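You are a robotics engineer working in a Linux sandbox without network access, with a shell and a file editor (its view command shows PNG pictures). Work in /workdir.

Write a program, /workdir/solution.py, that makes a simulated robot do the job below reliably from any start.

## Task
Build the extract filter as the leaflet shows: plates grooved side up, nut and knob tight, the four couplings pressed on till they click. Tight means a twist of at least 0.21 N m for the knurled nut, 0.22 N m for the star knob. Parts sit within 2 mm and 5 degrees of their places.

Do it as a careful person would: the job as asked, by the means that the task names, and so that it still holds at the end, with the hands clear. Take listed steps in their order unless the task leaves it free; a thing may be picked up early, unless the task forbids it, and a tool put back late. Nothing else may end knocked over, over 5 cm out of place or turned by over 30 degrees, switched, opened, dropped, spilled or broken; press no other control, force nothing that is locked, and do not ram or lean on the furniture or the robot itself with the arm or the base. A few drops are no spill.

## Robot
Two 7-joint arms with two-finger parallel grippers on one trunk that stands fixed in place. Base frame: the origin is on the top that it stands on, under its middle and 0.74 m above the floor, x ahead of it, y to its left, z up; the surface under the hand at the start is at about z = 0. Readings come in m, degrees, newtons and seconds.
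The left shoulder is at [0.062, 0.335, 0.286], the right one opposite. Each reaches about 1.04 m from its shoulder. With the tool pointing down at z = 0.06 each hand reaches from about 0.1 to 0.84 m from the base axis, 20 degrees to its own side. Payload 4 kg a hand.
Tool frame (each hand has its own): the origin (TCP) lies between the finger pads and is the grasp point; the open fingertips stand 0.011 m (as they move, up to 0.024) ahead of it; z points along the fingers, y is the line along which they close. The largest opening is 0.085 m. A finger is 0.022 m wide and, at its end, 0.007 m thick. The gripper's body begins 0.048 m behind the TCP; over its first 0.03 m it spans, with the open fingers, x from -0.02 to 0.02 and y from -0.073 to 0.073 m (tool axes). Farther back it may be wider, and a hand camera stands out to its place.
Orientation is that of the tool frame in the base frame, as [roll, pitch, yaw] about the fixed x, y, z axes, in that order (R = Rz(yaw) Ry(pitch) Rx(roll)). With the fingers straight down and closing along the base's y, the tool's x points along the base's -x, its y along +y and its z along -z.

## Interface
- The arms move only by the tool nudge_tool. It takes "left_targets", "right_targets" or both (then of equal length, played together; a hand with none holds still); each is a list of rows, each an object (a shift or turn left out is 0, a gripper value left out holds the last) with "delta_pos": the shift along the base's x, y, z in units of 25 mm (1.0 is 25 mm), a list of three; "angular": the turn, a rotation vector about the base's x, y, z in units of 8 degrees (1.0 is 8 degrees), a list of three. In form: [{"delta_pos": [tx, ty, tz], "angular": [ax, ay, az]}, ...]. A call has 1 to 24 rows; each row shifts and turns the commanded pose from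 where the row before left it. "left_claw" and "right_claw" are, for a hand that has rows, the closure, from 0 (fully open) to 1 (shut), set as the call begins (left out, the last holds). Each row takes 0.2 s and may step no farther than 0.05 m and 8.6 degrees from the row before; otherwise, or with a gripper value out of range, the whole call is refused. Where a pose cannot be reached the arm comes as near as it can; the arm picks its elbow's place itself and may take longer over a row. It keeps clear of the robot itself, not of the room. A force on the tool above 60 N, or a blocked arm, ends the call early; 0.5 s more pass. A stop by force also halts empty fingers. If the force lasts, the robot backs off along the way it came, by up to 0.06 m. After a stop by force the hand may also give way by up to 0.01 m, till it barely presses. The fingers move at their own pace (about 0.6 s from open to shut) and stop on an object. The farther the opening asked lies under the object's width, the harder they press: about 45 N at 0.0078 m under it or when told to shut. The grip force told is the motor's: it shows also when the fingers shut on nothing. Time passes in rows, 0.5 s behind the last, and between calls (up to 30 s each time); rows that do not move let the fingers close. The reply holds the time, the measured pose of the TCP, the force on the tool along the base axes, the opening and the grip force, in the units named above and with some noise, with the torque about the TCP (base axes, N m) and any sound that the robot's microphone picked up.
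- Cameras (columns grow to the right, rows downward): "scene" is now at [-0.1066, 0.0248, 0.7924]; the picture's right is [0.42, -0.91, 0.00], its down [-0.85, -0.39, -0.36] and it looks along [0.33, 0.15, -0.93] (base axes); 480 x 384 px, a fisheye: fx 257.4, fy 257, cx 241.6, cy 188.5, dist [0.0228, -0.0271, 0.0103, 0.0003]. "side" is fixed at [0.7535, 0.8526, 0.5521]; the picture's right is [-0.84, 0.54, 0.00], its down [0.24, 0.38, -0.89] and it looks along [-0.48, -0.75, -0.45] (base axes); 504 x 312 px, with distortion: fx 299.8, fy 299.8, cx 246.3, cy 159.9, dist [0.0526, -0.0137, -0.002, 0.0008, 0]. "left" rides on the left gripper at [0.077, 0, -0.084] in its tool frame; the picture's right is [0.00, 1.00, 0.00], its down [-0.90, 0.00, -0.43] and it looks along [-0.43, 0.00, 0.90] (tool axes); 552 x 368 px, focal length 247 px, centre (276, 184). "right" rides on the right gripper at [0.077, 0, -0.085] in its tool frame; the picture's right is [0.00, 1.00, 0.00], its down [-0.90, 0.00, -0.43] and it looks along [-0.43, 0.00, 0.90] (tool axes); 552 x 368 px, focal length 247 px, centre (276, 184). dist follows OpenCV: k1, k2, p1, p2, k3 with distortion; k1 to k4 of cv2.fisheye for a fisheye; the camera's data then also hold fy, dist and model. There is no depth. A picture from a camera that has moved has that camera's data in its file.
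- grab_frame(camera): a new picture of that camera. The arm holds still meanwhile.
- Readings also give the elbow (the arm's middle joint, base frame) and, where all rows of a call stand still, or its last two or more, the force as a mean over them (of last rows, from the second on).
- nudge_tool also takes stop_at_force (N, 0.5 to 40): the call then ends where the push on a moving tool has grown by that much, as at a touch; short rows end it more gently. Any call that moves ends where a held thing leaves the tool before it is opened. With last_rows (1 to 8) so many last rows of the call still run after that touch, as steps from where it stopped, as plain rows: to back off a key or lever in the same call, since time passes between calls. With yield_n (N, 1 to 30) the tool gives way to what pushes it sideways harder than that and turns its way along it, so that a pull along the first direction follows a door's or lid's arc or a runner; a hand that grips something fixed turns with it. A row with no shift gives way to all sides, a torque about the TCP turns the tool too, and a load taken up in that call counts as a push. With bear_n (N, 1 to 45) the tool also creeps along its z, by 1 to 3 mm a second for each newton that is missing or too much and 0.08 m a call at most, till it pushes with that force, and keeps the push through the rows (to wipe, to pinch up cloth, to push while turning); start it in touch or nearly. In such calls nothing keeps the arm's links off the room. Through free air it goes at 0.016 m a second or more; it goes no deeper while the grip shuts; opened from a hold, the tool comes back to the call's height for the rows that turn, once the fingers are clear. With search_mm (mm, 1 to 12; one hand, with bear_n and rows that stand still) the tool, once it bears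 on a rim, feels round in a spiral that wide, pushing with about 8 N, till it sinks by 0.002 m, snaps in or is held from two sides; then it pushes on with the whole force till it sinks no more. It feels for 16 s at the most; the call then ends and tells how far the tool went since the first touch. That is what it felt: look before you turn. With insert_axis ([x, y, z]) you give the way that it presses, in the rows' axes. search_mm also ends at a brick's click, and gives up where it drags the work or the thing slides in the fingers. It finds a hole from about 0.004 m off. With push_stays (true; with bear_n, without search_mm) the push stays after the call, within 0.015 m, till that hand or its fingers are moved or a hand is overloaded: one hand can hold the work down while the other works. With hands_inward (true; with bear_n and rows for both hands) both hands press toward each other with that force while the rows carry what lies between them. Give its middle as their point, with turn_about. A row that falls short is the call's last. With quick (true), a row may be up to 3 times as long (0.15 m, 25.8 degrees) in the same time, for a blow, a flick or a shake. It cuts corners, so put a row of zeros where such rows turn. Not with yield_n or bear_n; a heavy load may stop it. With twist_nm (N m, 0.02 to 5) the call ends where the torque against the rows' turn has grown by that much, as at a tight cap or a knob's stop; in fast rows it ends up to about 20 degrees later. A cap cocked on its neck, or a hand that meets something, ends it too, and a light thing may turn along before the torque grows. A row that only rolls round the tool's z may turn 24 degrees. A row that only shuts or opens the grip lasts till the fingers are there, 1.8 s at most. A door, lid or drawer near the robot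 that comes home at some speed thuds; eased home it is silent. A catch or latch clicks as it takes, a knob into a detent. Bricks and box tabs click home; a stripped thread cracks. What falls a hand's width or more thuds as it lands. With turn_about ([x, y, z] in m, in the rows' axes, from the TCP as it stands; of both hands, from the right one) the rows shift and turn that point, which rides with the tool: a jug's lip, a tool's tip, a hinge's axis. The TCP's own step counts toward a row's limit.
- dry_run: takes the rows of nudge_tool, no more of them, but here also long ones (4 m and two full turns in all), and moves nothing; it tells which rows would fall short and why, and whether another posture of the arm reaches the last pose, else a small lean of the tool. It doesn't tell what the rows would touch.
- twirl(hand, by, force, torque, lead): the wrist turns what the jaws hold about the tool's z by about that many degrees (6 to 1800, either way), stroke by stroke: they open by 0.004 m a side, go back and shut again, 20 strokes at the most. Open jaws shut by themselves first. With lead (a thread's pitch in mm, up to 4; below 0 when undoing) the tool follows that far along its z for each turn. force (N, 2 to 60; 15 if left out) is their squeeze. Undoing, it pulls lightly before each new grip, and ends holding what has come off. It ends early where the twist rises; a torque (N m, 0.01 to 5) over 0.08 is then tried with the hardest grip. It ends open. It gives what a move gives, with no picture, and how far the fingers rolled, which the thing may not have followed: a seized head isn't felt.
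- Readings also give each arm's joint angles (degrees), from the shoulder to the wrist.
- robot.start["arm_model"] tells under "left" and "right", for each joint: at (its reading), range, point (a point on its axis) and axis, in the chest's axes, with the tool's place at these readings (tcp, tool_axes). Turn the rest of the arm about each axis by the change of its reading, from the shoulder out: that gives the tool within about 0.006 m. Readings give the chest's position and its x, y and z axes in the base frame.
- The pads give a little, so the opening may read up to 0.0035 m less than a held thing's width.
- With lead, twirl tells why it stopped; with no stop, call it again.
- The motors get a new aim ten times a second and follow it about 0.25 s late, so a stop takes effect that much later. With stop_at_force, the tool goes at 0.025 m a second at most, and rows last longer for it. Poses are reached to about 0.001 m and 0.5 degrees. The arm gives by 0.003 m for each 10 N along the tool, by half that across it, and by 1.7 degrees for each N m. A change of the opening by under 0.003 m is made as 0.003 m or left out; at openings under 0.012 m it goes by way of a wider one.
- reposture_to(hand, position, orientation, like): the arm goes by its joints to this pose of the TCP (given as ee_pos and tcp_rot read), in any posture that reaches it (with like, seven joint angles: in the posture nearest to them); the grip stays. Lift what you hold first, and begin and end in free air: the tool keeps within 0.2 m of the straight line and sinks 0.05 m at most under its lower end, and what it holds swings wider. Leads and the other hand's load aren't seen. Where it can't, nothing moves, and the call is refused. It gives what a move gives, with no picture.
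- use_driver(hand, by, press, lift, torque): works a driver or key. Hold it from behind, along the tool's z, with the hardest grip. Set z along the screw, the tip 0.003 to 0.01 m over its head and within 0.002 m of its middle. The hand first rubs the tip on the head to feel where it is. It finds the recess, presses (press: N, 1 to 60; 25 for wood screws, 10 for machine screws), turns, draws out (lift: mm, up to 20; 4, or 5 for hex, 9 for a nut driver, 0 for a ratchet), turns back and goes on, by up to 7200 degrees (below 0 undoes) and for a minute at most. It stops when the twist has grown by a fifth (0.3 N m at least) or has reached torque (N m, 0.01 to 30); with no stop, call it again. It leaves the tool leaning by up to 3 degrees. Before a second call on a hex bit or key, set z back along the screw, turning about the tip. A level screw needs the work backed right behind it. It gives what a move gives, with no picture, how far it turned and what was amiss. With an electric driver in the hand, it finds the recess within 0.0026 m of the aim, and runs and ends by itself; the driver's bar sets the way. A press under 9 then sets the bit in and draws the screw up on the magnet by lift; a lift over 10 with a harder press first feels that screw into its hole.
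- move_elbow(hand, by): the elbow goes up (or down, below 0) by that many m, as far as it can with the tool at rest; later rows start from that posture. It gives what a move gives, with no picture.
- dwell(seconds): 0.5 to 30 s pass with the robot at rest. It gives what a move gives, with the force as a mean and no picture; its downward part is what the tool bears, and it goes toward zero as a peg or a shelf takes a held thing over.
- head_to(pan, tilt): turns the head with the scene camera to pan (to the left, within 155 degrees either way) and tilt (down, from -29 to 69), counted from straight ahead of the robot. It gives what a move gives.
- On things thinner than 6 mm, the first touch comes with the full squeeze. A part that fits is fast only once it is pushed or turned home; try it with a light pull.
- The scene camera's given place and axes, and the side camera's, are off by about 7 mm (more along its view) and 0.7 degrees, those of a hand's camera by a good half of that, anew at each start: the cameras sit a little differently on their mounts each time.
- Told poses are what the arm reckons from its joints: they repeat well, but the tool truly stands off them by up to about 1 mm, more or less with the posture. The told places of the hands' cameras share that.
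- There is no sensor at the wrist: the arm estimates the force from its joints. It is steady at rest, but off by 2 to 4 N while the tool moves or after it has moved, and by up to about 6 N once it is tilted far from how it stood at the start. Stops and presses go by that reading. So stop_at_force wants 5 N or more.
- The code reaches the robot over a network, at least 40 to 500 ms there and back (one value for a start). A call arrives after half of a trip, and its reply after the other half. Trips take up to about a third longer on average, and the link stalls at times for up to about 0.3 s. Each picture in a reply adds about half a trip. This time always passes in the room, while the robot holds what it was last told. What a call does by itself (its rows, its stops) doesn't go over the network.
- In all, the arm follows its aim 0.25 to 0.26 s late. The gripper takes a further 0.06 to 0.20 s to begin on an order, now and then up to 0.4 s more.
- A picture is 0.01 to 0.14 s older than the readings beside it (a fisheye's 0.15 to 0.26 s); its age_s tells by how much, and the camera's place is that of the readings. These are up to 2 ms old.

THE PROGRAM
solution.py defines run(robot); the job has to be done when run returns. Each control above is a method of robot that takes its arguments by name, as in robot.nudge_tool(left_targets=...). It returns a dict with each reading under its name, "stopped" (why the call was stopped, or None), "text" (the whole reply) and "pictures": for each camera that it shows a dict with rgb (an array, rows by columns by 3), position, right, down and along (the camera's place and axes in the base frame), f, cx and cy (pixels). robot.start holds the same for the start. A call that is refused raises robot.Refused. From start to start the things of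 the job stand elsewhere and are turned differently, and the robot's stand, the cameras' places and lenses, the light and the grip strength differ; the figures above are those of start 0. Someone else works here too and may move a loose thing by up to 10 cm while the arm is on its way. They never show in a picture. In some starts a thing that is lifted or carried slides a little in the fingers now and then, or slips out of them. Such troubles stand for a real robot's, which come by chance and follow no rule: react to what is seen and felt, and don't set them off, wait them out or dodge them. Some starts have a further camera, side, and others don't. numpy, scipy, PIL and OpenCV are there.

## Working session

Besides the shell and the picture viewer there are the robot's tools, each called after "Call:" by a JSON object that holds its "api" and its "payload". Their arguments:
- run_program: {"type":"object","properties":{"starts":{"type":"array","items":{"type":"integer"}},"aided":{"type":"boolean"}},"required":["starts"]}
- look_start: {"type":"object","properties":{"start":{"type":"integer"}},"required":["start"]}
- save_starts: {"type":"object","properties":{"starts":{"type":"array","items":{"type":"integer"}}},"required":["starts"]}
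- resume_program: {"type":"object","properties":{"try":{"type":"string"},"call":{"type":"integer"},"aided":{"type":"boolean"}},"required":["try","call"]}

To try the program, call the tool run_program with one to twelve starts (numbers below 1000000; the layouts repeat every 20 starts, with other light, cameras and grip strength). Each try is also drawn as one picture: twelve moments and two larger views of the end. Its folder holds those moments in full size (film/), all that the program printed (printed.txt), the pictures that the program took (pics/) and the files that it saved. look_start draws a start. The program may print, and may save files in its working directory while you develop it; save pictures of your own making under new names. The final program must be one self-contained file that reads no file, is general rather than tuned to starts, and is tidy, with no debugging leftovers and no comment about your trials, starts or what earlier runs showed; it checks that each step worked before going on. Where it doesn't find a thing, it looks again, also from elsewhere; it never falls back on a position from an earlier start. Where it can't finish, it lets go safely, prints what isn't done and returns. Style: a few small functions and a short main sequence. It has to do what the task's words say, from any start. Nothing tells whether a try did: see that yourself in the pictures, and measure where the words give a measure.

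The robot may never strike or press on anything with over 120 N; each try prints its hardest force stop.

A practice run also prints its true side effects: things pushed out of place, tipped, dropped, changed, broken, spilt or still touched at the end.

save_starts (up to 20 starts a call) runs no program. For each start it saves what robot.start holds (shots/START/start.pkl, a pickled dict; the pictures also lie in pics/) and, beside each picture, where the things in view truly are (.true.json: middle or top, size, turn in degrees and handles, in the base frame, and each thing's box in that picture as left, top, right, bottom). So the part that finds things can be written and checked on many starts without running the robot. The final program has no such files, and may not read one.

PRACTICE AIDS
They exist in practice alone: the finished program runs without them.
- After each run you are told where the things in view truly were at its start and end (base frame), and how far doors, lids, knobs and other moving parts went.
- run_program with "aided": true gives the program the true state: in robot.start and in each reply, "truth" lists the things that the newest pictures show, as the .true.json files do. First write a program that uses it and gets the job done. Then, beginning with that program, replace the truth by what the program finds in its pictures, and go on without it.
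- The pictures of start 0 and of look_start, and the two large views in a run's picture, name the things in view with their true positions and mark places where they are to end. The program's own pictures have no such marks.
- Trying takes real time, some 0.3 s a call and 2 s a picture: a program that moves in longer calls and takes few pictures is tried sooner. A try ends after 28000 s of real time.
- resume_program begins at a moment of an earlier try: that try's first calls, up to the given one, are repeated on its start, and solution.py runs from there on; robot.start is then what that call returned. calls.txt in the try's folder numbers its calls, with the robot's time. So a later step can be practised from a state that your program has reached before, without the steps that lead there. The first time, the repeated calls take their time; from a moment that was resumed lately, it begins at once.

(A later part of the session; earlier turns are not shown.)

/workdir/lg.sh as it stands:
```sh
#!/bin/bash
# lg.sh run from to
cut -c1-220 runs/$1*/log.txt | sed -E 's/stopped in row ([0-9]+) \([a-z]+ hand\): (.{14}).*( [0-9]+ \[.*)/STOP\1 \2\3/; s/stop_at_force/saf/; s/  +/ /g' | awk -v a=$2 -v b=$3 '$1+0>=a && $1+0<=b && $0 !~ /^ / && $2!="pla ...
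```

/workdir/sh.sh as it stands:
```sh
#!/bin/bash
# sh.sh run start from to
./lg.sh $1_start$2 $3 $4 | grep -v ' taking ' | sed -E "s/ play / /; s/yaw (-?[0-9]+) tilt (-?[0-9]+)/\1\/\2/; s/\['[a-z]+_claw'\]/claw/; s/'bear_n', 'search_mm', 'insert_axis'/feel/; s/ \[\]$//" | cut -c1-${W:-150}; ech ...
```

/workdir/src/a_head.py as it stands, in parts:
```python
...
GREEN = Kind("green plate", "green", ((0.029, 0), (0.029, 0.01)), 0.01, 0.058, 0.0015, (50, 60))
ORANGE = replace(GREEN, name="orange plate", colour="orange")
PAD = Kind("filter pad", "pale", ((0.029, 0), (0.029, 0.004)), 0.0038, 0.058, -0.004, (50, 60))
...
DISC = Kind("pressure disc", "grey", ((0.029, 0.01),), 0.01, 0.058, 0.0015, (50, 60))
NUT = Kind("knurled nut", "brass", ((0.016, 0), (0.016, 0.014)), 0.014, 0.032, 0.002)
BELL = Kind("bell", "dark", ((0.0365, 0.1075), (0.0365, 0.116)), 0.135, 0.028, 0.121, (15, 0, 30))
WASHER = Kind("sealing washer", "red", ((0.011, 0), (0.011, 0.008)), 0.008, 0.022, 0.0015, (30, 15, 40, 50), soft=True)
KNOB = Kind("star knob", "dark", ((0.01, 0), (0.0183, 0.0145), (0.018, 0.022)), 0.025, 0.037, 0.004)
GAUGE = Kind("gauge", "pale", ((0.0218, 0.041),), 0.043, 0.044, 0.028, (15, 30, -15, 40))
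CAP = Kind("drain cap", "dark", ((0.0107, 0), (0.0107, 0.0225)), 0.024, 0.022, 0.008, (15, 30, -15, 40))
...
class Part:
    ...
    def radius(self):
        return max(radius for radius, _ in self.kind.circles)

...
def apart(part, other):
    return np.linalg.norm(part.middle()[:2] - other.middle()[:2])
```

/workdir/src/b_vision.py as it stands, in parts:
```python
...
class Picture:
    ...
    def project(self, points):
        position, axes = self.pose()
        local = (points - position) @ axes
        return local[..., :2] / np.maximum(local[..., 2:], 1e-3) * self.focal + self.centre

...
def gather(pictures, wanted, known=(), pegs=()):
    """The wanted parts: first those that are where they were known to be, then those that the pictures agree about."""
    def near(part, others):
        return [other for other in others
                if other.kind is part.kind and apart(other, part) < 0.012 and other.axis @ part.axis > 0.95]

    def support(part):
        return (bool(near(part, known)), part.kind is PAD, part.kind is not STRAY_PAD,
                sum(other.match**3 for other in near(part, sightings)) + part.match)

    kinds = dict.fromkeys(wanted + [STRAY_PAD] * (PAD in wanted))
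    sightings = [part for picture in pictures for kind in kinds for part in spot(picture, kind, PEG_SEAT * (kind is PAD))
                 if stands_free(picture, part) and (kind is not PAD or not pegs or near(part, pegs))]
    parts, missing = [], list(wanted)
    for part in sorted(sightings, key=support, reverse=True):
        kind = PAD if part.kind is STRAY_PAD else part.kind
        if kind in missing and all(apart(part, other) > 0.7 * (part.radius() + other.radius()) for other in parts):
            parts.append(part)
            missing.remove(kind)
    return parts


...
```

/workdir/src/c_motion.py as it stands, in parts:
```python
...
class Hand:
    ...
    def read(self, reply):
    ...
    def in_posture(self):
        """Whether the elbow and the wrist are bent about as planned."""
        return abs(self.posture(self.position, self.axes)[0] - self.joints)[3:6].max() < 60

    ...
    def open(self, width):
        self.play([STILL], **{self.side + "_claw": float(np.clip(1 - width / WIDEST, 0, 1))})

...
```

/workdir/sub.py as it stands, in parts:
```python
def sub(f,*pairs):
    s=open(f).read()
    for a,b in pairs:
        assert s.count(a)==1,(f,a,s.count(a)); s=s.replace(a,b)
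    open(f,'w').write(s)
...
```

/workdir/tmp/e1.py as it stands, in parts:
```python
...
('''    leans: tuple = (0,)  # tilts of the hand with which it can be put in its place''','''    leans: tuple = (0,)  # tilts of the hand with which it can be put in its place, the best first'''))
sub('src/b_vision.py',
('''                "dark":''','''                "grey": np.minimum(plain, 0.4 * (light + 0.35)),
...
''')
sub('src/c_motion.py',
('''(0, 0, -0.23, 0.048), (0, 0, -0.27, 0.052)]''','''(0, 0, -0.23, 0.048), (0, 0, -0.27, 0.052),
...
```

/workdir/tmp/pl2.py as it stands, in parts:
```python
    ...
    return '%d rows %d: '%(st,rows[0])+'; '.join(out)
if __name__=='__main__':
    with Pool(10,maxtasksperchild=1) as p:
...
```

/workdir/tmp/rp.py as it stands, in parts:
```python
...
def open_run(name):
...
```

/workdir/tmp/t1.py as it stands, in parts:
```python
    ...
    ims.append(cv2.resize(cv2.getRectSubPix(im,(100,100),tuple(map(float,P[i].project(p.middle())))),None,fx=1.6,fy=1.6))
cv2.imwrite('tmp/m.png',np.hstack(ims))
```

Call:
{"api": "run_program", "payload": {"starts": [31,33,34,35,36,37,39,28], "aided": true}}

```text
start 31: the program ran to its end; ended at 6167 s after 3087 calls; force stops 0; side effects: none; picture: runs/028_start31/film.png
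truly, at the start (base frame, m): outlet plate middle [0.2, -0.473, 0.005], turned 57.0 degrees; filter pad middle [0.288, 0.411, 0.019], turned -102.0 degrees; inlet plate middle [0.374, -0.006, 0.005], turned -100.0 degrees; filter pad middle [0.269, 0.325, 0.019], turned -102.0 degrees; outlet plate middle [0.515, -0.263, 0.005], turned 56.0 degrees; filter pad middle [0.25, 0.239, 0.019], turned -102.0 degrees; inlet plate middle [0.386, -0.41, 0.005], turned 170.0 degrees; filter pad middle [0.356, 0.352, 0.019], turned -102.0 degrees; outlet plate middle [0.158, -0.341, 0.005], turned 64.0 degrees; filter pad middle [0.338, 0.266, 0.019], turned -102.0 degrees; pressure disc middle [0.298, -0.203, 0.005], turned 143.0 degrees; filter bell middle [0.159, -0.015, 0.068], turned -66.0 degrees; sealing washer middle [0.323, -0.306, 0.004], turned 119.0 degrees; knurled nut middle [0.397, -0.234, 0.007], turned 98.0 degrees; star knob middle [0.111, -0.239, 0.013], turned 43.0 degrees; inlet tail middle [0.56, 0.427, 0.011], turned -12.0 degrees
truly, at the end (base frame, m): outlet plate middle [0.29, 0.01, 0.097], turned 33.0 degrees; filter pad middle [0.29, 0.01, 0.076], turned -36.0 degrees; inlet plate middle [0.29, 0.011, 0.083], turned -39.0 degrees; filter pad middle [0.29, 0.01, 0.062], turned -46.0 degrees; outlet plate middle [0.29, 0.009, 0.041], turned -92.0 degrees; filter pad middle [0.29, 0.01, 0.104], turned -70.0 degrees; inlet plate middle [0.29, 0.01, 0.055], turned 65.0 degrees; filter pad middle [0.29, 0.01, 0.09], turned 35.0 degrees; outlet plate middle [0.29, 0.01, 0.069], turned 138.0 degrees; filter pad middle [0.29, 0.01, 0.048], turned -41.0 degrees; pressure disc middle [0.29, 0.01, 0.111], turned -174.0 degrees; filter bell middle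 [0.089, 0.069, 0.037], turned -152.0 degrees; sealing washer middle [0.29, 0.01, 0.133], turned -60.0 degrees; knurled nut middle [0.29, 0.01, 0.122], turned 154.0 degrees; star knob middle [0.29, 0.01, 0.183], turned 19.0 degrees; inlet tail middle [0.297, 0.112, 0.039], turned 69.0 degrees

start 33: the program ran to its end; ended at 5419 s after 2371 calls; force stops 1, the hardest at 60 N; side effects: none; picture: runs/028_start33/film.png
truly, at the start (base frame, m): outlet plate middle [0.094, 0.076, 0.005], turned -36.0 degrees; filter pad middle [0.202, 0.604, 0.019], turned -88.0 degrees; inlet plate middle [0.263, -0.286, 0.005], turned 142.0 degrees; filter pad middle [0.205, 0.517, 0.019], turned -88.0 degrees; outlet plate middle [0.131, -0.051, 0.005], turned -27.0 degrees; filter pad middle [0.208, 0.429, 0.019], turned -88.0 degrees; inlet plate middle [0.232, -0.062, 0.005], turned 13.0 degrees; filter pad middle [0.284, 0.563, 0.019], turned -88.0 degrees; outlet plate middle [0.354, -0.161, 0.005], turned -47.0 degrees; filter pad middle [0.287, 0.475, 0.019], turned -88.0 degrees; pressure disc middle [0.183, -0.149, 0.005], turned 2.0 degrees; filter bell middle [0.351, -0.036, 0.068], turned -124.0 degrees; sealing washer middle [0.388, 0.057, 0.004], turned -65.0 degrees; knurled nut middle [0.54, -0.126, 0.007], turned 12.0 degrees; star knob middle [0.472, -0.231, 0.013], turned 81.0 degrees; inlet tail middle [0.272, 0.345, 0.011], turned -83.0 degrees
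truly, at the end (base frame, m): outlet plate middle [0.24, 0.159, 0.041], turned -65.0 degrees; filter pad middle [0.241, 0.16, 0.089], turned -125.0 degrees; inlet plate middle [0.24, 0.16, 0.082], turned 5.0 degrees; filter pad middle [0.24, 0.16, 0.075], turned -34.0 degrees; outlet plate middle [0.24, 0.159, 0.096], turned -116.0 degrees; filter pad middle [0.207, 0.4, 0.015], turned -93.0 degrees; inlet plate middle [0.241, 0.16, 0.055], turned -122.0 degrees; filter pad middle [0.24, 0.159, 0.062], turned 64.0 degrees; outlet plate middle [0.241, 0.16, 0.069], turned 55.0 degrees; filter pad middle [0.24, 0.16, 0.048], turned -29.0 degrees; pressure disc middle [0.239, 0.16, 0.106], turned -89.0 degrees; filter bell middle [0.365, 0.312, 0.037], turned 168.0 degrees; sealing washer middle [0.24, 0.16, 0.134], turned 63.0 degrees; knurled nut middle [0.24, 0.16, 0.123], turned 149.0 degrees; star knob middle [0.24, 0.16, 0.183], turned 97.0 degrees; inlet tail middle [0.24, 0.285, 0.056], turned -74.0 degrees

start 34: the program ran to its end; ended at 4817 s after 2345 calls; force stops 1, the hardest at 77 N; side effects: none; picture: runs/028_start34/film.png
truly, at the start (base frame, m): outlet plate middle [0.331, -0.047, 0.005], turned 150.0 degrees; filter pad middle [0.167, 0.371, 0.019], turned -87.0 degrees; inlet plate middle [0.188, -0.468, 0.005], turned -152.0 degrees; filter pad middle [0.171, 0.283, 0.019], turned -87.0 degrees; outlet plate middle [0.066, -0.205, 0.005], turned 159.0 degrees; filter pad middle [0.176, 0.195, 0.019], turned -87.0 degrees; inlet plate middle [0.352, -0.324, 0.005], turned -19.0 degrees; filter pad middle [0.249, 0.331, 0.019], turned -87.0 degrees; outlet plate middle [0.26, -0.328, 0.005], turned -121.0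 degrees; filter pad middle [0.254, 0.243, 0.019], turned -87.0 degrees; pressure disc middle [0.302, -0.432, 0.005], turned -97.0 degrees; filter bell middle [0.246, -0.227, 0.068], turned 79.0 degrees; knurled nut middle [0.236, -0.564, 0.007], turned 0.0 degrees; star knob middle [0.351, -0.519, 0.013], turned -83.0 degrees; inlet tail middle [0.171, -0.093, 0.011], turned -132.0 degrees; pressure gauge middle [0.464, 0.343, 0.021], turned 135.0 degrees
truly, at the end (base frame, m): outlet plate middle [0.24, -0.041, 0.069], turned 110.0 degrees; filter pad middle [0.239, -0.04, 0.104], turned -105.0 degrees; inlet plate middle [0.24, -0.039, 0.083], turned -20.0 degrees; filter pad middle [0.24, -0.04, 0.076], turned -88.0 degrees; outlet plate middle [0.24, -0.04, 0.041], turned 141.0 degrees; filter pad middle [0.241, -0.04, 0.09], turned -134.0 degrees; inlet plate middle [0.24, -0.04, 0.055], turned -61.0 degrees; filter pad middle [0.24, -0.04, 0.062], turned -56.0 degrees; outlet plate middle [0.241, -0.04, 0.097], turned -67.0 degrees; filter pad middle [0.24, -0.04, 0.048], turned -79.0 degrees; pressure disc middle [0.24, -0.039, 0.111], turned -157.0 degrees; filter bell middle [0.089, -0.206, 0.037], turned 37.0 degrees; sealing washer middle [0.24, -0.04, 0.134], turned -51.0 degrees; knurled nut middle [0.24, -0.04, 0.123], turned -106.0 degrees; star knob middle [0.203, 0.144, 0.017], turned 89.0 degrees; inlet tail middle [0.24, 0.085, 0.056], turned 116.0 degrees

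start 35: the program ran to its end; ended at 7020 s after 3040 calls; force stops 2, the hardest at 71 N; side effects: none; picture: runs/028_start35/film.png
truly, at the start (base frame, m): outlet plate middle [0.222, -0.502, 0.005], turned -160.0 degrees; filter pad middle [0.33, 0.325, 0.019], turned -106.0 degrees; inlet plate middle [0.276, -0.322, 0.005], turned -170.0 degrees; filter pad middle [0.306, 0.24, 0.019], turned -106.0 degrees; outlet plate middle [0.57, -0.399, 0.005], turned 56.0 degrees; filter pad middle [0.281, 0.156, 0.019], turned -106.0 degrees; inlet plate middle [0.47, -0.531, 0.005], turned 76.0 degrees; filter pad middle [0.395, 0.26, 0.019], turned -106.0 degrees; outlet plate middle [0.131, -0.192, 0.005], turned 8.0 degrees; filter pad middle [0.37, 0.176, 0.019], turned -106.0 degrees; pressure disc middle [0.41, -0.423, 0.005], turned -63.0 degrees; filter bell middle [0.39, -0.291, 0.068], turned -115.0 degrees; sealing washer middle [0.192, -0.299, 0.004], turned -41.0 degrees; knurled nut middle [0.274, -0.406, 0.007], turned 108.0 degrees; star knob middle [0.255, -0.591, 0.013], turned -172.0 degrees; inlet tail middle [0.356, -0.097, 0.011], turned -64.0 degrees
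truly, at the end (base frame, m): outlet plate middle [0.29, -0.09, 0.096], turned 147.0 degrees; filter pad middle [0.29, -0.091, 0.103], turned 139.0 degrees; inlet plate middle [0.29, -0.09, 0.082], turned 158.0 degrees; filter pad middle [0.29, -0.089, 0.089], turned -96.0 degrees; outlet plate middle [0.29, -0.091, 0.069], turned 114.0 degrees; filter pad middle [0.29, -0.09, 0.048], turned -115.0 degrees; inlet plate middle [0.29, -0.09, 0.055], turned 44.0 degrees; filter pad middle [0.29, -0.089, 0.075], turned -5.0 degrees; outlet plate middle [0.29, -0.09, 0.041], turned 8.0 degrees; filter pad middle [0.29, -0.09, 0.062], turned 5.0 degrees; pressure disc middle [0.29, -0.091, 0.11], turned -3.0 degrees; filter bell middle [0.496, -0.088, 0.037], turned 180.0 degrees; sealing washer middle [0.29, -0.09, 0.133], turned 161.0 degrees; knurled nut middle [0.29, -0.09, 0.122], turned -77.0 degrees; star knob middle [0.129, -0.201, 0.017], turned 164.0 degrees; inlet tail middle [0.29, 0.035, 0.056], turned -95.0 degrees

start 36: the program ran to its end; ended at 4409 s after 2217 calls; force stops 0; side effects: none; picture: runs/028_start36/film.png
truly, at the start (base frame, m): outlet plate middle [0.112, 0.127, 0.005], turned 3.0 degrees; filter pad middle [0.222, 0.544, 0.019], turned -103.0 degrees; inlet plate middle [0.263, -0.213, 0.005], turned -23.0 degrees; filter pad middle [0.203, 0.458, 0.019], turned -103.0 degrees; outlet plate middle [0.611, -0.2, 0.005], turned -82.0 degrees; filter pad middle [0.184, 0.372, 0.019], turned -103.0 degrees; inlet plate middle [0.42, -0.395, 0.005], turned 143.0 degrees; filter pad middle [0.291, 0.483, 0.019], turned -103.0 degrees; outlet plate middle [0.503, -0.169, 0.005], turned 84.0 degrees;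 filter pad middle [0.271, 0.398, 0.019], turned -103.0 degrees; pressure disc middle [0.405, -0.277, 0.005], turned 178.0 degrees; filter bell middle [0.406, 0.082, 0.068], turned -12.0 degrees; sealing washer middle [0.256, -0.375, 0.004], turned 90.0 degrees; knurled nut middle [0.212, -0.066, 0.007], turned -72.0 degrees; star knob middle [0.37, -0.162, 0.013], turned 36.0 degrees; inlet tail middle [0.218, 0.179, 0.011], turned -14.0 degrees
truly, at the end (base frame, m): outlet plate middle [0.291, 0.11, 0.097], turned -94.0 degrees; filter pad middle [0.29, 0.11, 0.104], turned 55.0 degrees; inlet plate middle [0.289, 0.11, 0.055], turned -153.0 degrees; filter pad middle [0.29, 0.11, 0.076], turned 111.0 degrees; outlet plate middle [0.29, 0.11, 0.041], turned -43.0 degrees; filter pad middle [0.29, 0.11, 0.062], turned 157.0 degrees; inlet plate middle [0.29, 0.109, 0.083], turned 4.0 degrees; filter pad middle [0.29, 0.11, 0.048], turned 49.0 degrees; outlet plate middle [0.289, 0.11, 0.069], turned 144.0 degrees; filter pad middle [0.289, 0.11, 0.09], turned 62.0 degrees; pressure disc middle [0.289, 0.11, 0.111], turned 10.0 degrees; filter bell middle [0.389, -0.03, 0.036], turned 15.0 degrees; knurled nut middle [0.29, 0.11, 0.122], turned -87.0 degrees; star knob middle [0.361, 0.141, 0.016], turned 166.0 degrees; inlet tail middle [0.29, 0.235, 0.056], turned 45.0 degrees; pressure gauge middle [0.415, 0.093, 0.021], turned -168.0 degrees

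start 37: the program ran to its end; ended at 6747 s after 2889 calls; force stops 0; side effects: df bell on the floor; df knob on the floor; picture: runs/028_start37/film.png
truly, at the start (base frame, m): outlet plate middle [0.199, -0.11, 0.005], turned -76.0 degrees; filter pad middle [0.235, 0.313, 0.019], turned -90.0 degrees; inlet plate middle [0.463, -0.366, 0.005], turned -84.0 degrees; filter pad middle [0.235, 0.225, 0.019], turned -90.0 degrees; outlet plate middle [0.207, -0.383, 0.005], turned -117.0 degrees; filter pad middle [0.235, 0.137, 0.019], turned -90.0 degrees; inlet plate middle [0.351, -0.57, 0.005], turned -101.0 degrees; filter pad middle [0.315, 0.269, 0.019], turned -90.0 degrees; outlet plate middle [0.489, -0.466, 0.005], turned 23.0 degrees; filter pad middle [0.315, 0.181, 0.019], turned -90.0 degrees; pressure disc middle [0.167, -0.493, 0.005], turned -119.0 degrees; filter bell middle [0.412, -0.278, 0.068], turned -87.0 degrees; sealing washer middle [0.385, -0.145, 0.004], turned -151.0 degrees; knurled nut middle [0.233, -0.306, 0.007], turned 137.0 degrees; star knob middle [0.303, -0.485, 0.013], turned 111.0 degrees; inlet tail middle [0.408, 0.282, 0.011], turned -160.0 degrees
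truly, at the end (base frame, m): outlet plate middle [0.291, -0.09, 0.069], turned -55.0 degrees; filter pad middle [0.29, -0.09, 0.099], turned -155.0 degrees; inlet plate middle [0.29, -0.09, 0.055], turned 96.0 degrees; filter pad middle [0.376, -0.024, 0.002], turned -163.0 degrees; outlet plate middle [0.29, -0.09, 0.092], turned 167.0 degrees; filter pad middle [0.29, -0.091, 0.075], turned -154.0 degrees; inlet plate middle [0.29, -0.09, 0.082], turned 129.0 degrees; filter pad middle [0.29, -0.089, 0.062], turned 59.0 degrees; outlet plate middle [0.29, -0.09, 0.041], turned -112.0 degrees; filter pad middle [0.29, -0.09, 0.048], turned 64.0 degrees; pressure disc middle [0.273, -0.298, 0.005], turned -99.0 degrees; filter bell middle [-0.897, -0.581, -0.703], turned -127.0 degrees; sealing washer middle [0.29, -0.09, 0.131], turned -43.0 degrees; knurled nut middle [0.229, -0.304, 0.007], turned 138.0 degrees; star knob middle [-0.213, -0.182, -0.727], turned 139.0 degrees; inlet tail middle [0.29, 0.035, 0.056], turned 14.0 degrees

start 39: the program ran to its end; ended at 6051 s after 2957 calls; force stops 0; side effects: none; picture: runs/028_start39/film.png
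truly, at the start (base frame, m): outlet plate middle [0.189, -0.199, 0.005], turned 171.0 degrees; filter pad middle [0.234, 0.376, 0.019], turned -89.0 degrees; inlet plate middle [0.4, -0.125, 0.005], turned 108.0 degrees; filter pad middle [0.235, 0.288, 0.019], turned -89.0 degrees; outlet plate middle [0.308, -0.397, 0.005], turned -141.0 degrees; filter pad middle [0.236, 0.2, 0.019], turned -89.0 degrees; inlet plate middle [0.443, -0.399, 0.005], turned 51.0 degrees; filter pad middle [0.314, 0.333, 0.019], turned -89.0 degrees; outlet plate middle [0.136, -0.072, 0.005], turned 92.0 degrees; filter pad middle [0.315, 0.245, 0.019], turned -89.0 degrees; pressure disc middle [0.539, -0.362, 0.005], turned -22.0 degrees; filter bell middle [0.351, -0.241, 0.068], turned -166.0 degrees; sealing washer middle [0.388, -0.324, 0.004], turned 29.0 degrees; knurled nut middle [0.421, -0.005, 0.007], turned 161.0 degrees; star knob middle [0.126, -0.418, 0.013], turned -139.0 degrees; inlet tail middle [0.065, 0.141, 0.011], turned -32.0 degrees
truly, at the end (base frame, m): outlet plate middle [0.29, 0.011, 0.092], turned 64.0 degrees; filter pad middle [0.294, 0.25, 0.023], turned -80.0 degrees; inlet plate middle [0.291, 0.01, 0.082], turned -57.0 degrees; filter pad middle [0.249, 0.269, 0.02], turned -64.0 degrees; outlet plate middle [0.29, 0.009, 0.069], turned 106.0 degrees; filter pad middle [0.29, 0.01, 0.048], turned -76.0 degrees; inlet plate middle [0.291, 0.01, 0.055], turned -56.0 degrees; filter pad middle [0.29, 0.009, 0.075], turned -58.0 degrees; outlet plate middle [0.29, 0.01, 0.041], turned 135.0 degrees; filter pad middle [0.29, 0.01, 0.062], turned -46.0 degrees; pressure disc middle [0.29, 0.011, 0.102], turned 76.0 degrees; filter bell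 middle [0.493, -0.1, 0.037], turned 9.0 degrees; sealing washer middle [0.29, 0.01, 0.134], turned 1.0 degrees; knurled nut middle [0.29, 0.01, 0.123], turned 25.0 degrees; star knob middle [0.449, 0.14, 0.013], turned -80.0 degrees; inlet tail middle [0.29, 0.135, 0.056], turned 105.0 degrees

start 28: the program ran to its end; ended at 4761 s after 2290 calls; force stops 0; side effects: df drain on the floor; picture: runs/028_start28/film.png
truly, at the start (base frame, m): outlet plate middle [0.454, -0.5, 0.005], turned -71.0 degrees; filter pad middle [0.221, 0.439, 0.019], turned -88.0 degrees; inlet plate middle [0.163, -0.265, 0.005], turned -151.0 degrees; filter pad middle [0.224, 0.351, 0.019], turned -88.0 degrees; outlet plate middle [0.2, -0.007, 0.005], turned 89.0 degrees; filter pad middle [0.227, 0.263, 0.019], turned -88.0 degrees; inlet plate middle [0.346, -0.482, 0.005], turned -59.0 degrees; filter pad middle [0.302, 0.398, 0.019], turned -88.0 degrees; outlet plate middle [0.357, -0.281, 0.005], turned -46.0 degrees; filter pad middle [0.306, 0.31, 0.019], turned -88.0 degrees; pressure disc middle [0.5, -0.372, 0.005], turned 119.0 degrees; filter bell middle [0.406, 0.015, 0.068], turned -179.0 degrees; sealing washer middle [0.318, -0.369, 0.004], turned 175.0 degrees; knurled nut middle [0.242, -0.306, 0.007], turned -173.0 degrees; star knob middle [0.234, -0.409, 0.013], turned 136.0 degrees; inlet tail middle [0.158, 0.07, 0.011], turned -152.0 degrees
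truly, at the end (base frame, m): outlet plate middle [0.436, -0.359, 0.005], turned -63.0 degrees; filter pad middle [0.29, 0.01, 0.075], turned 85.0 degrees; inlet plate middle [0.289, 0.01, 0.082], turned -3.0 degrees; filter pad middle [0.29, 0.01, 0.062], turned 66.0 degrees; outlet plate middle [0.29, 0.01, 0.069], turned 60.0 degrees; filter pad middle [0.289, 0.01, 0.089], turned 175.0 degrees; inlet plate middle [0.29, 0.009, 0.055], turned 11.0 degrees; filter pad middle [0.234, 0.341, 0.022], turned -100.0 degrees; outlet plate middle [0.289, 0.01, 0.041], turned 153.0 degrees; filter pad middle [0.29, 0.009, 0.048], turned 71.0 degrees; pressure disc middle [0.29, 0.01, 0.096], turned -44.0 degrees; filter bell middle [0.289, 0.01, 0.096], turned 13.0 degrees; sealing washer middle [0.29, 0.011, 0.167], turned 178.0 degrees; knurled nut middle [0.29, 0.01, 0.123], turned -65.0 degrees; star knob middle [0.469, 0.209, 0.017], turned 60.0 degrees; inlet tail middle [0.29, 0.135, 0.056], turned -95.0 degrees
```

```bash
cd /workdir; cat > dr.py <<'E'
import sys,re,glob,collections
R=collections.defaultdict(list)
for d in sorted(glob.glob('runs/%s_start*'%sys.argv[1])):
    cur=[]
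    for l in open(d+'/drops.txt'):
        w=l.split()
        if w[1]=='STEP':
            name=' '.join(w[2:-3]); h=[re.findall(r'[-\d.]+',c.split('[')[1])[2] for c in cur if ' DROP ' in c]
            t=[re.search(r'MOVED (\w+ \w+) \((.*?)\) tilt (\S+).*=> (.*)',c) for c in cur if 'MOVED' in c]
            key=name.split()[-1]; t=[m for m in t if m and key in m[1] and (float(m[2].split(',')[2])<.034 or key=='bell')]
            R[name].append('%s:%s%s%s'%(d[-2:],'ok' if w[-3]=='ok' else 'FAIL',w[-1],'(t%s)'%t[0][3] if t else '')); cur=[]
        else: cur.append(l)
for k,v in R.items(): print(k,'%d/%d'%(sum('ok' in x for x in v),len(v)),' '.join(x for x in v if 'FAIL' in x or int(re.search(r'ok(\d+)',x)[1])>125 or len(v)<9))
E
python3 dr.py 028
```

```text
green plate 23/24 28:FAIL215 39:ok177
filter pad 36/40 28:FAIL214 31:ok138(t29) 31:ok303(t28) 31:ok136 31:ok212(t18) 33:FAIL212 39:FAIL216 39:FAIL215(t15)
orange plate 16/16 35:ok277(t0)
pressure disc 7/8 28:ok110(t0) 31:ok238(t0) 33:ok65(t0) 34:ok63 35:ok76(t0) 36:ok76(t0) 37:FAIL236(t22) 39:ok75(t0)
knurled nut 6/8 28:ok80(t0) 31:ok71(t0) 33:ok113(t0) 34:ok72(t0) 35:FAIL274(t180) 36:ok70 37:FAIL300(t0) 39:ok64(t0)
bell 1/8 28:ok59 31:FAIL222(t90) 33:FAIL225(t90) 34:FAIL240(t90) 35:FAIL251(t90) 36:FAIL240(t90) 37:FAIL235(t90) 39:FAIL224(t90)
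sealing washer 2/8 28:ok69(t0) 31:FAIL266(t0) 33:FAIL261(t0) 34:FAIL264(t180) 35:FAIL309(t90) 36:FAIL247(t0) 37:ok72(t0) 39:FAIL247
star knob 2/8 28:FAIL270(t180) 31:ok75(t0) 33:ok73(t0) 34:FAIL326(t66) 35:FAIL318(t180) 36:FAIL253(t65) 37:FAIL337(t180) 39:FAIL372(t180)
gauge 0/8 28:FAIL258 31:FAIL314 33:FAIL223 34:FAIL229 35:FAIL238 36:FAIL275 37:FAIL268 39:FAIL243
drain cap 1/8 28:FAIL225 31:ok70 33:FAIL336 34:FAIL274 35:FAIL299 36:FAIL227 37:FAIL341 39:FAIL406
red tail 7/8 28:ok86(t93) 31:FAIL304(t0) 33:ok80(t92) 34:ok112(t92) 35:ok259(t92) 36:ok84(t93) 37:ok83(t92) 39:ok72(t92)
blue tail 7/8 28:ok76 31:FAIL234 33:ok87 34:ok65 35:ok84 36:ok81 37:ok311 39:ok95
```

```bash
cd /workdir; grep -h "MOVED.*\(plate\|disc\)" runs/028_start*/drops.txt | grep -v "tilt 0 " | cut -c1-150; for s in 33 34 35; do echo "== $s"; n=$(grep "force on the tool pass" runs/028_start$s/log.txt | cut -d' ' -f1); for k in $n; do W=130 ./sh.sh 028 $s $((k-3)) $((k+1)) | grep -v placing; done; done; grep -A12 "DROP green" runs/028_start28/drops.txt | grep -B12 -m1 FAILED | tail -5 | cut -c1-170
```

```text
107   MOVED outlet plate (0.463, -0.365, 0.013) tilt 16 [-0.003, 0.028] => []
245   MOVED inlet plate (0.208, -0.082, 0.01) tilt 170 [-0.001, 0.021] => [('orange plate', 3, np.float64(0.96))]
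527   MOVED inlet plate (0.204, -0.048, 0.005) tilt 180 [0.0, 0.01] => [('orange plate', 1, np.float64(1.0))]
449   MOVED outlet plate (0.366, -0.122, 0.005) tilt 180 [0.0, 0.01] => [('green plate', 1, np.float64(1.0))]
505   MOVED outlet plate (0.241, 0.16, 0.069) tilt 180 [0.064, 0.074] => []
653   MOVED outlet plate (0.158, 0.07, 0.01) tilt 170 [-0.001, 0.021] => [('green plate', 3, np.float64(0.97))]
727   MOVED outlet plate (0.24, 0.159, 0.096) tilt 180 [0.091, 0.101] => []
628   MOVED inlet plate (0.24, -0.039, 0.082) tilt 180 [0.077, 0.087] => []
656   MOVED outlet plate (0.406, -0.117, 0.009) tilt 9 [-0.001, 0.02] => [('green plate', 2, np.float64(1.0))]
738   MOVED pressure disc (0.257, -0.298, 0.015) tilt 22 [-0.003, 0.034] => [('knurled nut', 27, np.float64(0.6))]
1183   MOVED pressure disc (0.268, -0.297, 0.013) tilt 16 [-0.002, 0.027] => []
== 33
2336 fit is_there blue tail [0.4687 0.5005 0.0107] shift mm [ 0.1 0.1 -0.3] match 0.79
2337 l 5344.6 [0.477 0.5181 0.0286] -115/-29 F [-2.8, 0.6, 0.4] op 0.0212 38.4 1 claw
2338 l 5345.6 [0.4774 0.5181 0.0682] -115/-30 F [-2.2, 1.5, -2.8] op 0.0212 38.7 foot [0.469 0.5004 0.0506] 1
2339 l 5349.1 [0.356 0.3971 0.0998] -113/-20 F [-4.8, 6.2, -2.5] op 0.0212 38.7 foot [0.3414 0.3857 0.0812] STOP14 the force on t 
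2340 l 5351.1 [0.3564 0.398 0.3249] -114/-20 F [-2.6, 2.1, -3.7] op 0.0212 38.7 foot [0.3418 0.3868 0.3061] 6

== 34
1458 l 3075.6 [ 0.2417 -0.0438 0.2183] -179/0 F [-2.4, -0.4, -0.1] op 0.0391 59.5 foot [ 0.2414 -0.0413 0.1913] 1
1459 l 3076.8 [ 0.2413 -0.0437 0.2049] -179/0 F [-2.8, 0.1, 2.8] op 0.0391 59.6 foot [ 0.241 -0.0412 0.1779] 1 ['saf']
1460 twirl 290.0 the grip shut on nothing [0.2394, -0.0419, 0.2003] 
1461 l 3102.9 [ 0.2396 -0.0419 0.2004] 69/0 F [-0.8, -0.9, -0.9] op 0.0057 59.9 STOP2 the force on t 2
1461 !!! Setback: the star knob did not get tight
1462 l 3104.0 [ 0.2395 -0.0419 0.2004] 69/0 F [-2.0, -0.9, -1.4] op 0.0179 0.1 1 claw

== 35
2466 r 5753.2 [ 0.3388 -0.5497 0.3966] -88/12 F [-0.4, 1.2, -2.0] op 0.0216 45.6 foot [ 0.3388 -0.5543 0.3611] 18
2467 r 5754.2 [ 0.3393 -0.5605 0.4002] -90/12 F [-0.5, 2.1, -1.0] op 0.0216 45.8 foot [ 0.3397 -0.565 0.3647] 1
2467 travel [-26.4 12.7 27.6 77.2 -13.6 100.8 142.3] [-46. 13. -0. 76. -8. 100. 136.]
2468 r 5758.9 [ 0.3876 -0.2209 0.0956] -61/14 F [-3.0, -5.1, 15.5] op 0.0216 45.6 foot [ 0.3893 -0.2232 0.0599] 19
2469 r 5760.3 [ 0.4027 -0.1992 0.0956] -59/14 F [-1.2, -0.5, 2.8] op 0.0216 45.5 foot [ 0.4051 -0.2013 0.0599] STOP2 the force on 
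2470 r 5761.3 [ 0.4028 -0.1993 0.0949] -60/15 F [-6.2, -7.7, 46.4] op 0.0216 46.0 foot [ 0.4051 -0.2011 0.0592] 1

2468 r 5758.9 [ 0.3876 -0.2209 0.0956] -61/14 F [-3.0, -5.1, 15.5] op 0.0216 45.6 foot [ 0.3893 -0.2232 0.0599] 19
2469 r 5760.3 [ 0.4027 -0.1992 0.0956] -59/14 F [-1.2, -0.5, 2.8] op 0.0216 45.5 foot [ 0.4051 -0.2013 0.0599] STOP2 the force on 
2470 r 5761.3 [ 0.4028 -0.1993 0.0949] -60/15 F [-6.2, -7.7, 46.4] op 0.0216 46.0 foot [ 0.4051 -0.2011 0.0592] 1
2471 r 5762.6 [ 0.4034 -0.1985 0.0953] -59/15 F [-1.0, -0.5, 2.9] op 0.0216 45.6 foot [ 0.4059 -0.2001 0.0596] STOP1 the force on 
2471 !!! Setback: the right hand did not reach its place
2472 l 5764.4 [0.34 0.5612 0.4004] 89/12 F [1.4, -1.1, 1.0] op 0.0852 0.1 1 claw

496 DROP orange plate [ 0.205 -0.081  0.04 ]
527   MOVED inlet plate (0.204, -0.048, 0.005) tilt 180 [0.0, 0.01] => [('orange plate', 1, np.float64(1.0))]
595 STEP orange plate ok calls 115
619 STEP filter pad ok calls 24
834 STEP green plate FAILED calls 215
```

```bash
cd /workdir; for s in 28 31 33 35 37 39; do echo "== $s"; grep '!!!' runs/028_start$s/log.txt | grep -v "test drop" | sed 's/!!! Setback: //; s/^\([0-9]*\) the /\1 /' | grep -v -e "no bell" -e "no gauge" -e "no star" -e "no drain" -e "washer is not on" | awk '{n=$1; $1=""; if ($0==p) c++; else {if (p) printf "%s%s x%d;", m, p, c; p=$0; c=1; m=n}} END{print m p " x" c}' | cut -c1-900; done
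```

```text
== 28
541 orange plate is not in the fingers x1;619 no green plate is to be seen x8;834 stray filter pad is out of reach x8;1057 hand did not get down to the pressure disc x1;1411 star knob has moved x1;1463 hand did not get down to the star knob x3;1572 star knob did not get tight x1;1694 gauge is not where it was x1;1717 gauge is out of reach x1;1758 gauge is not where it was x1;1789 gauge is out of reach x1;1835 gauge is not where it was x1;1862 gauge is out of reach x2;1930 drain cap is out of reach x1;1968 hand did not get down to the drain cap x2;2060 drain cap is out of reach x3
== 31
182 fingers got no hold on the filter pad x5;521 right arm found no way to its place x1;560 fingers got no hold on the filter pad x8;1244 stray filter pad is not in the fingers x1;1332 no pressure disc is to be seen x5;1727 bell is not where it was x2;1924 no sealing washer is to be seen x6;2223 fingers got no hold on the gauge x3;2345 gauge is not where it was x4;2665 red tail did not click x1;2688 no red tail is to be seen x6;2892 no blue tail is to be seen x7
== 33
177 fingers got no hold on the filter pad x2;689 stray filter pad is out of reach x8;1025 hand did not get down to the knurled nut x1;1124 bell is not where it was x4;1415 no sealing washer is to be seen x6;1706 gauge is out of reach x2;1795 gauge is not where it was x2;1975 drain cap did not click x1;2011 hand did not get down to the drain cap x2;2089 fingers got no hold on the drain cap x1;2121 drain cap is out of reach x1;2155 hand did not get down to the drain cap x2
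== 35
579 there is no room to take the orange plate x3;1084 knurled nut did not get tight x1;1123 no knurled nut is to be seen x6;1330 bell is not where it was x4;1577 sealing washer is not where it was x2;1663 fingers got no hold on the sealing washer x1;1703 sealing washer is not where it was x2;1785 fingers got no hold on the sealing washer x1;1902 star knob did not get tight x1;1942 fingers got no hold on the star knob x3;2067 star knob is out of reach x1;2105 fingers got no hold on the star knob x2;2222 gauge is out of reach x1;2252 gauge is not where it was x3;2364 gauge is out of reach x1;2462 drain cap did not go onto its spigot x1;2471 right hand did not reach its place x1;2504 hand did not get down to the drain cap x1;2553 drain cap did not go onto its spigot x2;2656 hand did not get down to the drain cap x1;2689 drain cap is not in the fingers x1;2738 hand did not get down to the re
== 37
117 green plate is not in the fingers x1;738 no pressure disc is to be seen x5;906 pressure disc is not where it was x1;934 no pressure disc is to be seen x1;945 hand did not get down to the knurled nut x8;1307 bell is not where it was x3;1616 star knob did not get tight x1;1654 hand did not get down to the star knob x4;1817 star knob did not get tight x2;1934 gauge is not where it was x6;2146 right hand did not reach its place x1;2204 drain cap is not in the fingers x2;2284 fingers got no hold on the drain cap x1;2340 drain cap did not go onto its spigot x1;2429 drain cap did not click x1;2461 drain cap is out of reach x2;2618 hand did not get down to the blue tail x6
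== 39
388 left arm found no way to its place x2;513 filter pad is not in the fingers x1;682 no stray filter pad is to be seen x8;962 stray filter pad is out of reach x1;998 no stray filter pad is to be seen x3;1088 stray filter pad is out of reach x1;1126 no stray filter pad is to be seen x2;1337 bell is not where it was x4;1616 no sealing washer is to be seen x6;1818 star knob has moved x1;1878 star knob did not get tight x2;1987 fingers got no hold on the star knob x3;2134 star knob did not get tight x1;2168 gauge is out of reach x1;2209 fingers got no hold on the gauge x1;2233 gauge is out of reach x1;2277 gauge is not where it was x1;2307 gauge is out of reach x1;2350 gauge is not where it was x1;2377 gauge is out of reach x1;2445 drain cap did not go onto its spigot x4;2714 drain cap did not click x1;2747 hand did not get down to the drain cap x2
```

```bash
cd /workdir; for a in "31 518 522" "39 385 389" "28 539 541" "37 115 117" "39 511 513" "31 1241 1244"; do echo "== $a"; W=140 ./sh.sh 028 $a | grep -v placing; done; grep -A7 '^689 gather\|^6[78]. gather' runs/028_start33/log.txt | grep pad | head -3;  grep '^689 taking' runs/028_start33/log.txt | head -2; grep "pad" runs/028_start33/drops.txt | tail -4 | cut -c1-170; grep "pad" runs/028_start28/drops.txt | tail -4 | cut -c1-170;  grep "pad" runs/028_start39/drops.txt | tail -7 | cut -c1-170
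```

```text
== 31 518 522
518 r 991.6 [0.3506 0.3467 0.0341] -139/50 F [1.7, -1.1, 0.0] op 0.0573 48.4 1 claw
519 r 992.5 [0.3503 0.3469 0.0741] -139/50 F [1.5, 0.8, 0.9] op 0.0573 48.4 foot [0.3565 0.352 0.057 ] 1
520 r 994.5 [0.3499 0.3469 0.33 ] -139/50 F [2.7, -0.3, 1.3] op 0.0573 48.1 foot [0.356 0.3519 0.3129] 6
521 !!! Setback: the right arm found no way to its place
522 l 995.4 [0.34 0.5595 0.4 ] -269/11 F [-1.2, -1.1, -1.8] op 0.0848 0.1 1 claw

== 39 385 389
385 l 774.8 [ 0.302 -0.3915 0.0231] -230/49 F [-2.5, 0.1, 3.2] op 0.058 47.0 1 claw
386 l 775.8 [ 0.3012 -0.391 0.0635] -230/49 F [-1.6, 0.5, 1.6] op 0.058 47.8 foot [ 0.3059 -0.3967 0.0404] 1
387 l 778.5 [ 0.3017 -0.3915 0.328 ] -229/49 F [-1.1, -0.3, 1.6] op 0.058 47.9 foot [ 0.3064 -0.3972 0.3049] 6
388 !!! Setback: the left arm found no way to its place
389 l 783.8 [ 0.471 -0.0087 0.3466] -227/28 F [-1.7, 0.3, 0.4] op 0.058 47.8 foot [ 0.4768 -0.0017 0.3241] 18

== 28 539 541
539 l 1120.2 [ 0.1974 -0.0461 0.0633] -200/-15 F [0.4, -0.1, 0.3] op 0.0559 56.8 foot [ 0.2029 -0.0482 0.0394] 1
540 l 1124.9 [ 0.3135 -0.1928 0.0942] -251/-4 F [1.2, -0.3, 0.1] op 0.0559 56.7 foot [ 0.315 -0.2032 0.072 ] 14
541 !!! Setback: the orange plate is not in the fingers

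== 37 115 117
115 r 274.2 [ 0.4905 -0.458 0.023 ] 89/49 F [-2.4, -0.9, -0.3] op 0.0576 44.1 1 claw
116 r 275.5 [ 0.4904 -0.458 0.0628] 89/49 F [-3.1, -0.3, -2.3] op 0.0576 44.8 foot [ 0.4904 -0.4656 0.0398] 1
117 !!! Setback: the green plate is not in the fingers

== 39 511 513
511 r 1039.0 [0.241 0.2823 0.0338] -30/50 F [1.8, 1.7, -1.7] op 0.058 47.6 1 claw
512 r 1039.9 [0.2412 0.282 0.0736] -30/50 F [4.0, 1.1, -2.6] op 0.058 47.1 foot [0.2342 0.2861 0.0568] 1
513 !!! Setback: the filter pad is not in the fingers

== 31 1241 1244
1241 r 2314.8 [0.3588 0.2377 0.0551] -240/0 F [2.3, -0.3, 1.9] op 0.0704 0.0 1 ['saf']
1242 r 2316.6 [0.3583 0.2376 0.0253] -240/0 F [0.8, 0.2, 0.6] op 0.0704 0.0 1 ['saf']
1243 fit is_there stray filter pad [0.3577 0.238 0.0061] shift mm [-0.7 0.4 0.6] match 0.54
1244 r 2318.7 [0.3586 0.239 0.035 ] -240/0 F [-1.0, -4.1, 15.4] op 0.04 6.0 1 claw
1244 !!! Setback: the stray filter pad is not in the fingers

689 taking -26.9 right stray filter pad [0.2023 0.405  0.0055] yaw -160 tilt 0
573   MOVED filter pad (0.24, 0.16, 0.076) tilt 0 [0.074, 0.078] => []
618 STEP filter pad ok calls 18
653   MOVED filter pad (0.241, 0.16, 0.089) tilt 0 [0.087, 0.091] => []
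901 STEP filter pad FAILED calls 212
457   MOVED filter pad (0.234, 0.341, 0.022) tilt 25 [0.002, 0.041] => [('stray filter pad', 8, np.float64(1.0))]
480 STEP filter pad ok calls 61
619 STEP filter pad ok calls 24
1048 STEP filter pad FAILED calls 214
322 STEP filter pad ok calls 59
555 STEP filter pad ok calls 56
659 DROP filter pad [0.292 0.252 0.105]
864 STEP filter pad FAILED calls 216
962   MOVED filter pad (0.294, 0.25, 0.023) tilt 15 [0.012, 0.033] => []
962   MOVED filter pad (0.249, 0.269, 0.02) tilt 20 [0.005, 0.034] => []
1152 STEP filter pad FAILED calls 215
```

```bash
cd /workdir; cat tmp/rp.py; python3 - <<'E'
import re,glob,numpy as np
D=[]
for f in glob.glob('runs/02[58]_start*/log.txt'):
    for l in open(f):
        m=re.match(r'(\d+) travel \[(.*?)\] \[(.*?)\]',l)
        if m:
            a,b=(np.array(x.split(),float) for x in m.groups()[1:]); d=abs(a-b); D.append(d)
            if d[3:6].max()>57: print(f[5:16],m[1],a,b)
D=np.array(D); print(len(D),np.percentile(D[:,3:6].max(1),[50,90,99,99.9]))
print(sum(open(f).read().count(' reposture ') for f in glob.glob('runs/028_start*/log.txt')))
E
grep -h "^51[0-9] travel" runs/028_start31/log.txt;  grep -h "^38[0-9] travel" runs/028_start39/log.txt
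```

```text
import sys,glob,re,pickle,os; sys.path.insert(0,'.')
from geo import load
for f in sorted(glob.glob('src/*.py')): exec(open(f).read())
np.set_printoptions(suppress=True,precision=4,linewidth=200)
class H: pass
def open_run(name):
    d=glob.glob('runs/%s'%name)[0]; log=open(d+'/log.txt').read(); hands={}; P={}
    for side in ('left','right'):
        h=hands[side]=H(); h.side=side; h.mount=np.zeros(6)
        m=re.findall(r'calibrate %s \[(.*?)\] \[(.*?)\]'%side,log)
        if m: h.mount=np.r_[np.array(m[-1][0].split(),float)/1000,np.radians(np.array(m[-1][1].split(),float))]
        fs=[f for f in sorted(glob.glob(d+'/pics/*_%s.png'%side)) if '/000_' not in f]
        own={int(os.path.basename(f).split('_')[0]):Picture(load(f),h) for f in fs}; P.update(own)
        h.table_colour=table_colour([own[k] for k in sorted(own)[:3]])
    grabs=[int(l.split()[0]) for l in open(d+'/calls.txt') if 'grab_frame' in l]
    P=dict(zip(grabs[-len(P):],[P[k] for k in sorted(P)]))
    class Near(dict):
        def __missing__(s,n): return s[max(k for k in s if k<=n)]
    return Near(P),log
def draw(p,parts,im=None):
    im=p.rgb[:,:,::-1].copy() if im is None else im
    for q in parts: cv2.polylines(im,[(p.outline(q)*16).astype('i4')],True,(255,0,255),1,cv2.LINE_AA,4)
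    return im
COL={'table':(60,80,110),'brass':(0,255,255),'green':(0,200,0),'orange':(0,140,255),'red':(0,0,255),'tray':(160,110,0),'blue':(255,0,0),'pale':(255,255,255),'dark':(90,0,90)}
def classes(p):
    im=np.zeros_like(p.rgb)
    for k,c in COL.items(): im[p.score(k)>0]=c
    return im
028_start31 2257 [ 89.8 -41.4  99.8 131.6  36.2  47.   66. ] [-33.  17.   0. 130. -21.  41. 130.]
028_start33 1935 [114.8  42.4  72.5 127.2 -36.   46.  -70. ] [  66.   24.    0.  126.   22.   39. -134.]
025_start32 308 [116.8 -12.7 162.3  76.8 175.4 -99.6 -44.9] [-46.  13.  -0.  76.  -8. 100. 136.]
025_start32 387 [ 38.6  81.4 -67.2  47.9  16.7  74.   89.8] [ 57.  67.  -0.  50. -49.  82. 119.]
025_start32 573 [ -88.1   72.4  -71.9  141.7 -127.9  -21.9 -129.1] [ -44.   41.   -0.  143.  -69.   49. -175.]
025_start32 587 [  52.8   41.4  -32.7   92.6 -141.8 -102.5   12.6] [  73.   37.   -0.   93.   28.   93. -152.]
025_start32 603 [ -96.8   50.9  -66.5  126.3 -139.3  -72.9  139.7] [-54.  29.  -0. 128.   8.  53.   7.]
025_start32 616 [ 1.000e-01  6.080e+01 -5.410e+01  9.170e+01 -1.351e+02 -8.680e+01
  1.610e+02] [30. 46. -0. 94. 11. 69. 14.]
028_start28 1054 [ 60.8  67.5  64.2 100.1 -10.   51.5 -95.9] [  25.   49.   -0.   99.   49.   68. -149.]
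025_start30 297 [ 42.5  69.1 -44.8  65.2  -7.8  29.1  73.5] [ 61.  61.  -0.  66. -67.  45. 106.]
025_start34 136 [ 25.8  65.8 -45.   79.2 -15.   22.6  82.8] [ 48.  56.   0.  80. -75.  44. 120.]
025_start34 187 [-109.3   86.4  -85.2  141.2 -127.6  -48.3 -124.9] [ -63.   41.   -0.  143.  -49.   48. -177.]
028_start35 2565 [-110.1  -48.4 -116.3  115.7  -39.    46.7  -66.4] [  32.   32.   -0.  117.   22.   39. -131.]
028_start34 35 [173.  -78.3  67.5  90.1  27.4  98.7  68.2] [ 30.  30.  -0.  89. -30. 102. 145.]
025_start28 150 [ 26.4  71.  -52.6  68.2  -1.1  44.5  84.6] [ 48.  59.  -0.  70. -61.  61. 118.]
028_start39 400 [101.6  64.2  41.5  84.8  49.5  -5.2 -95.4] [  79.   58.    0.   84.  108.   23. -130.]
028_start39 2489 [ -6.2  47.1 -66.6 119.   40.4  45.1  57.8] [ 37.  27.  -0. 120. -24.  39. 123.]
028_start39 2609 [-10.3  60.6 -82.7 118.9  56.2  58.7  41.6] [ 37.  27.  -0. 120. -24.  39. 122.]
028_start39 2674 [ -6.   46.3 -65.6 119.   38.8  44.4  59.7] [ 37.  27.  -0. 120. -24.  39. 123.]
025_start35 82 [ 29.5  73.9 -61.4  77.3  10.8  62.5  97.3] [ 57.  57.   0.  79. -47.  76. 138.]
025_start24 463 [ 13.2  54.5  65.9  88.6 -39.1  61.8 -53.9] [ -21.   40.    0.   87.   19.   55. -100.]
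6647 [ 7.5    29.1    45.662  67.5408]
40
513 travel [ 99.6  57.1  37.8  88.5  49.5   4.5 -95.8] [  78.   52.   -0.   88.   96.   28. -123.]
380 travel [ 102.1   60.    39.3   85.9   62.3   -2.1 -105.8] [  81.   55.    0.   85.  102.   23. -124.]
```

```bash
cd /workdir; python3 - <<'E'
from sub import *
sub('src/c_motion.py',('[3:6].max() < 60','[3:6].max() < 90'))
sub('src/b_vision.py',('apart(part, other) > 0.7 * (part.radius() + other.radius())','apart(part, other) > max(part.radius(), other.radius())'))
E
cat > tmp/lean.py <<'E'
# test set: every survey of run 028 with the true places of moved discs
exec(open('tmp/rp.py').read())
N={'outlet plate':GREEN,'inlet plate':ORANGE,'filter pad':PAD,'pressure disc':DISC,'star knob':KNOB,'filter bell':BELL,'pressure gauge':GAUGE,'drain cap':CAP,'knurled nut':NUT,'sealing washer':WASHER}
def cases(names,run='028'):
    for d in sorted(glob.glob('runs/%s_start*'%run)):
        PP=None
        for l in open(d+'/drops.txt'):
            m=re.match(r'(\d+) +MOVED (\w+ \w+) \((.*?)\) tilt (\d+)',l)
            if m and m[2] in names:
                c=np.array(eval(m[3]))
                if not 0<c[2]<(.04 if 'bell' in m[2] else .034): continue
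                if PP is None: PP,log=open_run(d[5:])
                ks=[k for k in sorted(PP) if k<=int(m[1])]; P=[PP[k] for k in ks[-10:] if PP[k].told_position[2]>.4]
                n=6 if abs(P[-1].told_position[0]-.30)<.03 else 10
                yield d[-2:],int(m[1]),N[m[2]],c,int(m[4]),P[-n:]
if __name__=='__main__':
    C=list(cases(N)); pickle.dump([(a,b,k.name,c,t,[(dict(rgb=p.rgb,f=p.focal,cx=p.centre[0],cy=p.centre[1],position=p.told_position,right=p.told_axes[:,0],down=p.told_axes[:,1],along=p.told_axes[:,2]),p.hand.mount,p.hand.table_colour) for p in P]) for a,b,k,c,t,P in C],open('tmp/cases.pkl','wb'))
    import collections; print(collections.Counter((k.name,min(t,180-t)>4) for a,b,k,c,t,P in C))
    tiles=[]
    for a,b,k,c,t,P in C:
        if k in (GREEN,ORANGE,PAD,DISC) and min(t,180-t)>4:
            p=min(P,key=lambda p:np.linalg.norm(p.project(c)-p.centre)); u,v=p.project(c).astype(int)
            im=cv2.resize(cv2.getRectSubPix(p.rgb,(90,90),(int(u),int(v))),None,fx=2,fy=2,interpolation=cv2.INTER_CUBIC)[:,:,::-1].copy(); cv2.putText(im,'%s/%d t%d'%(a,b,t),(2,12),0,.45,(0,255,255)); tiles.append(im)
    tiles+=[tiles[0]*0]*(-len(tiles)%7); cv2.imwrite('tmp/m.png',np.vstack([np.hstack(tiles[i:i+7]) for i in range(0,len(tiles),7)]))
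E
python3 tmp/lean.py
```

```text
Counter({('filter pad', True): 20, ('star knob', True): 18, ('green plate', False): 16, ('bell', True): 15, ('orange plate', False): 12, ('star knob', False): 10, ('filter pad', False): 9, ('pressure disc', False): 8, ('knurled nut', False): 7, ('sealing washer', False): 7, ('green plate', True): 3, ('pressure disc', True): 2, ('orange plate', True): 1, ('gauge', False): 1, ('gauge', True): 1, ('sealing washer', True): 1})
```

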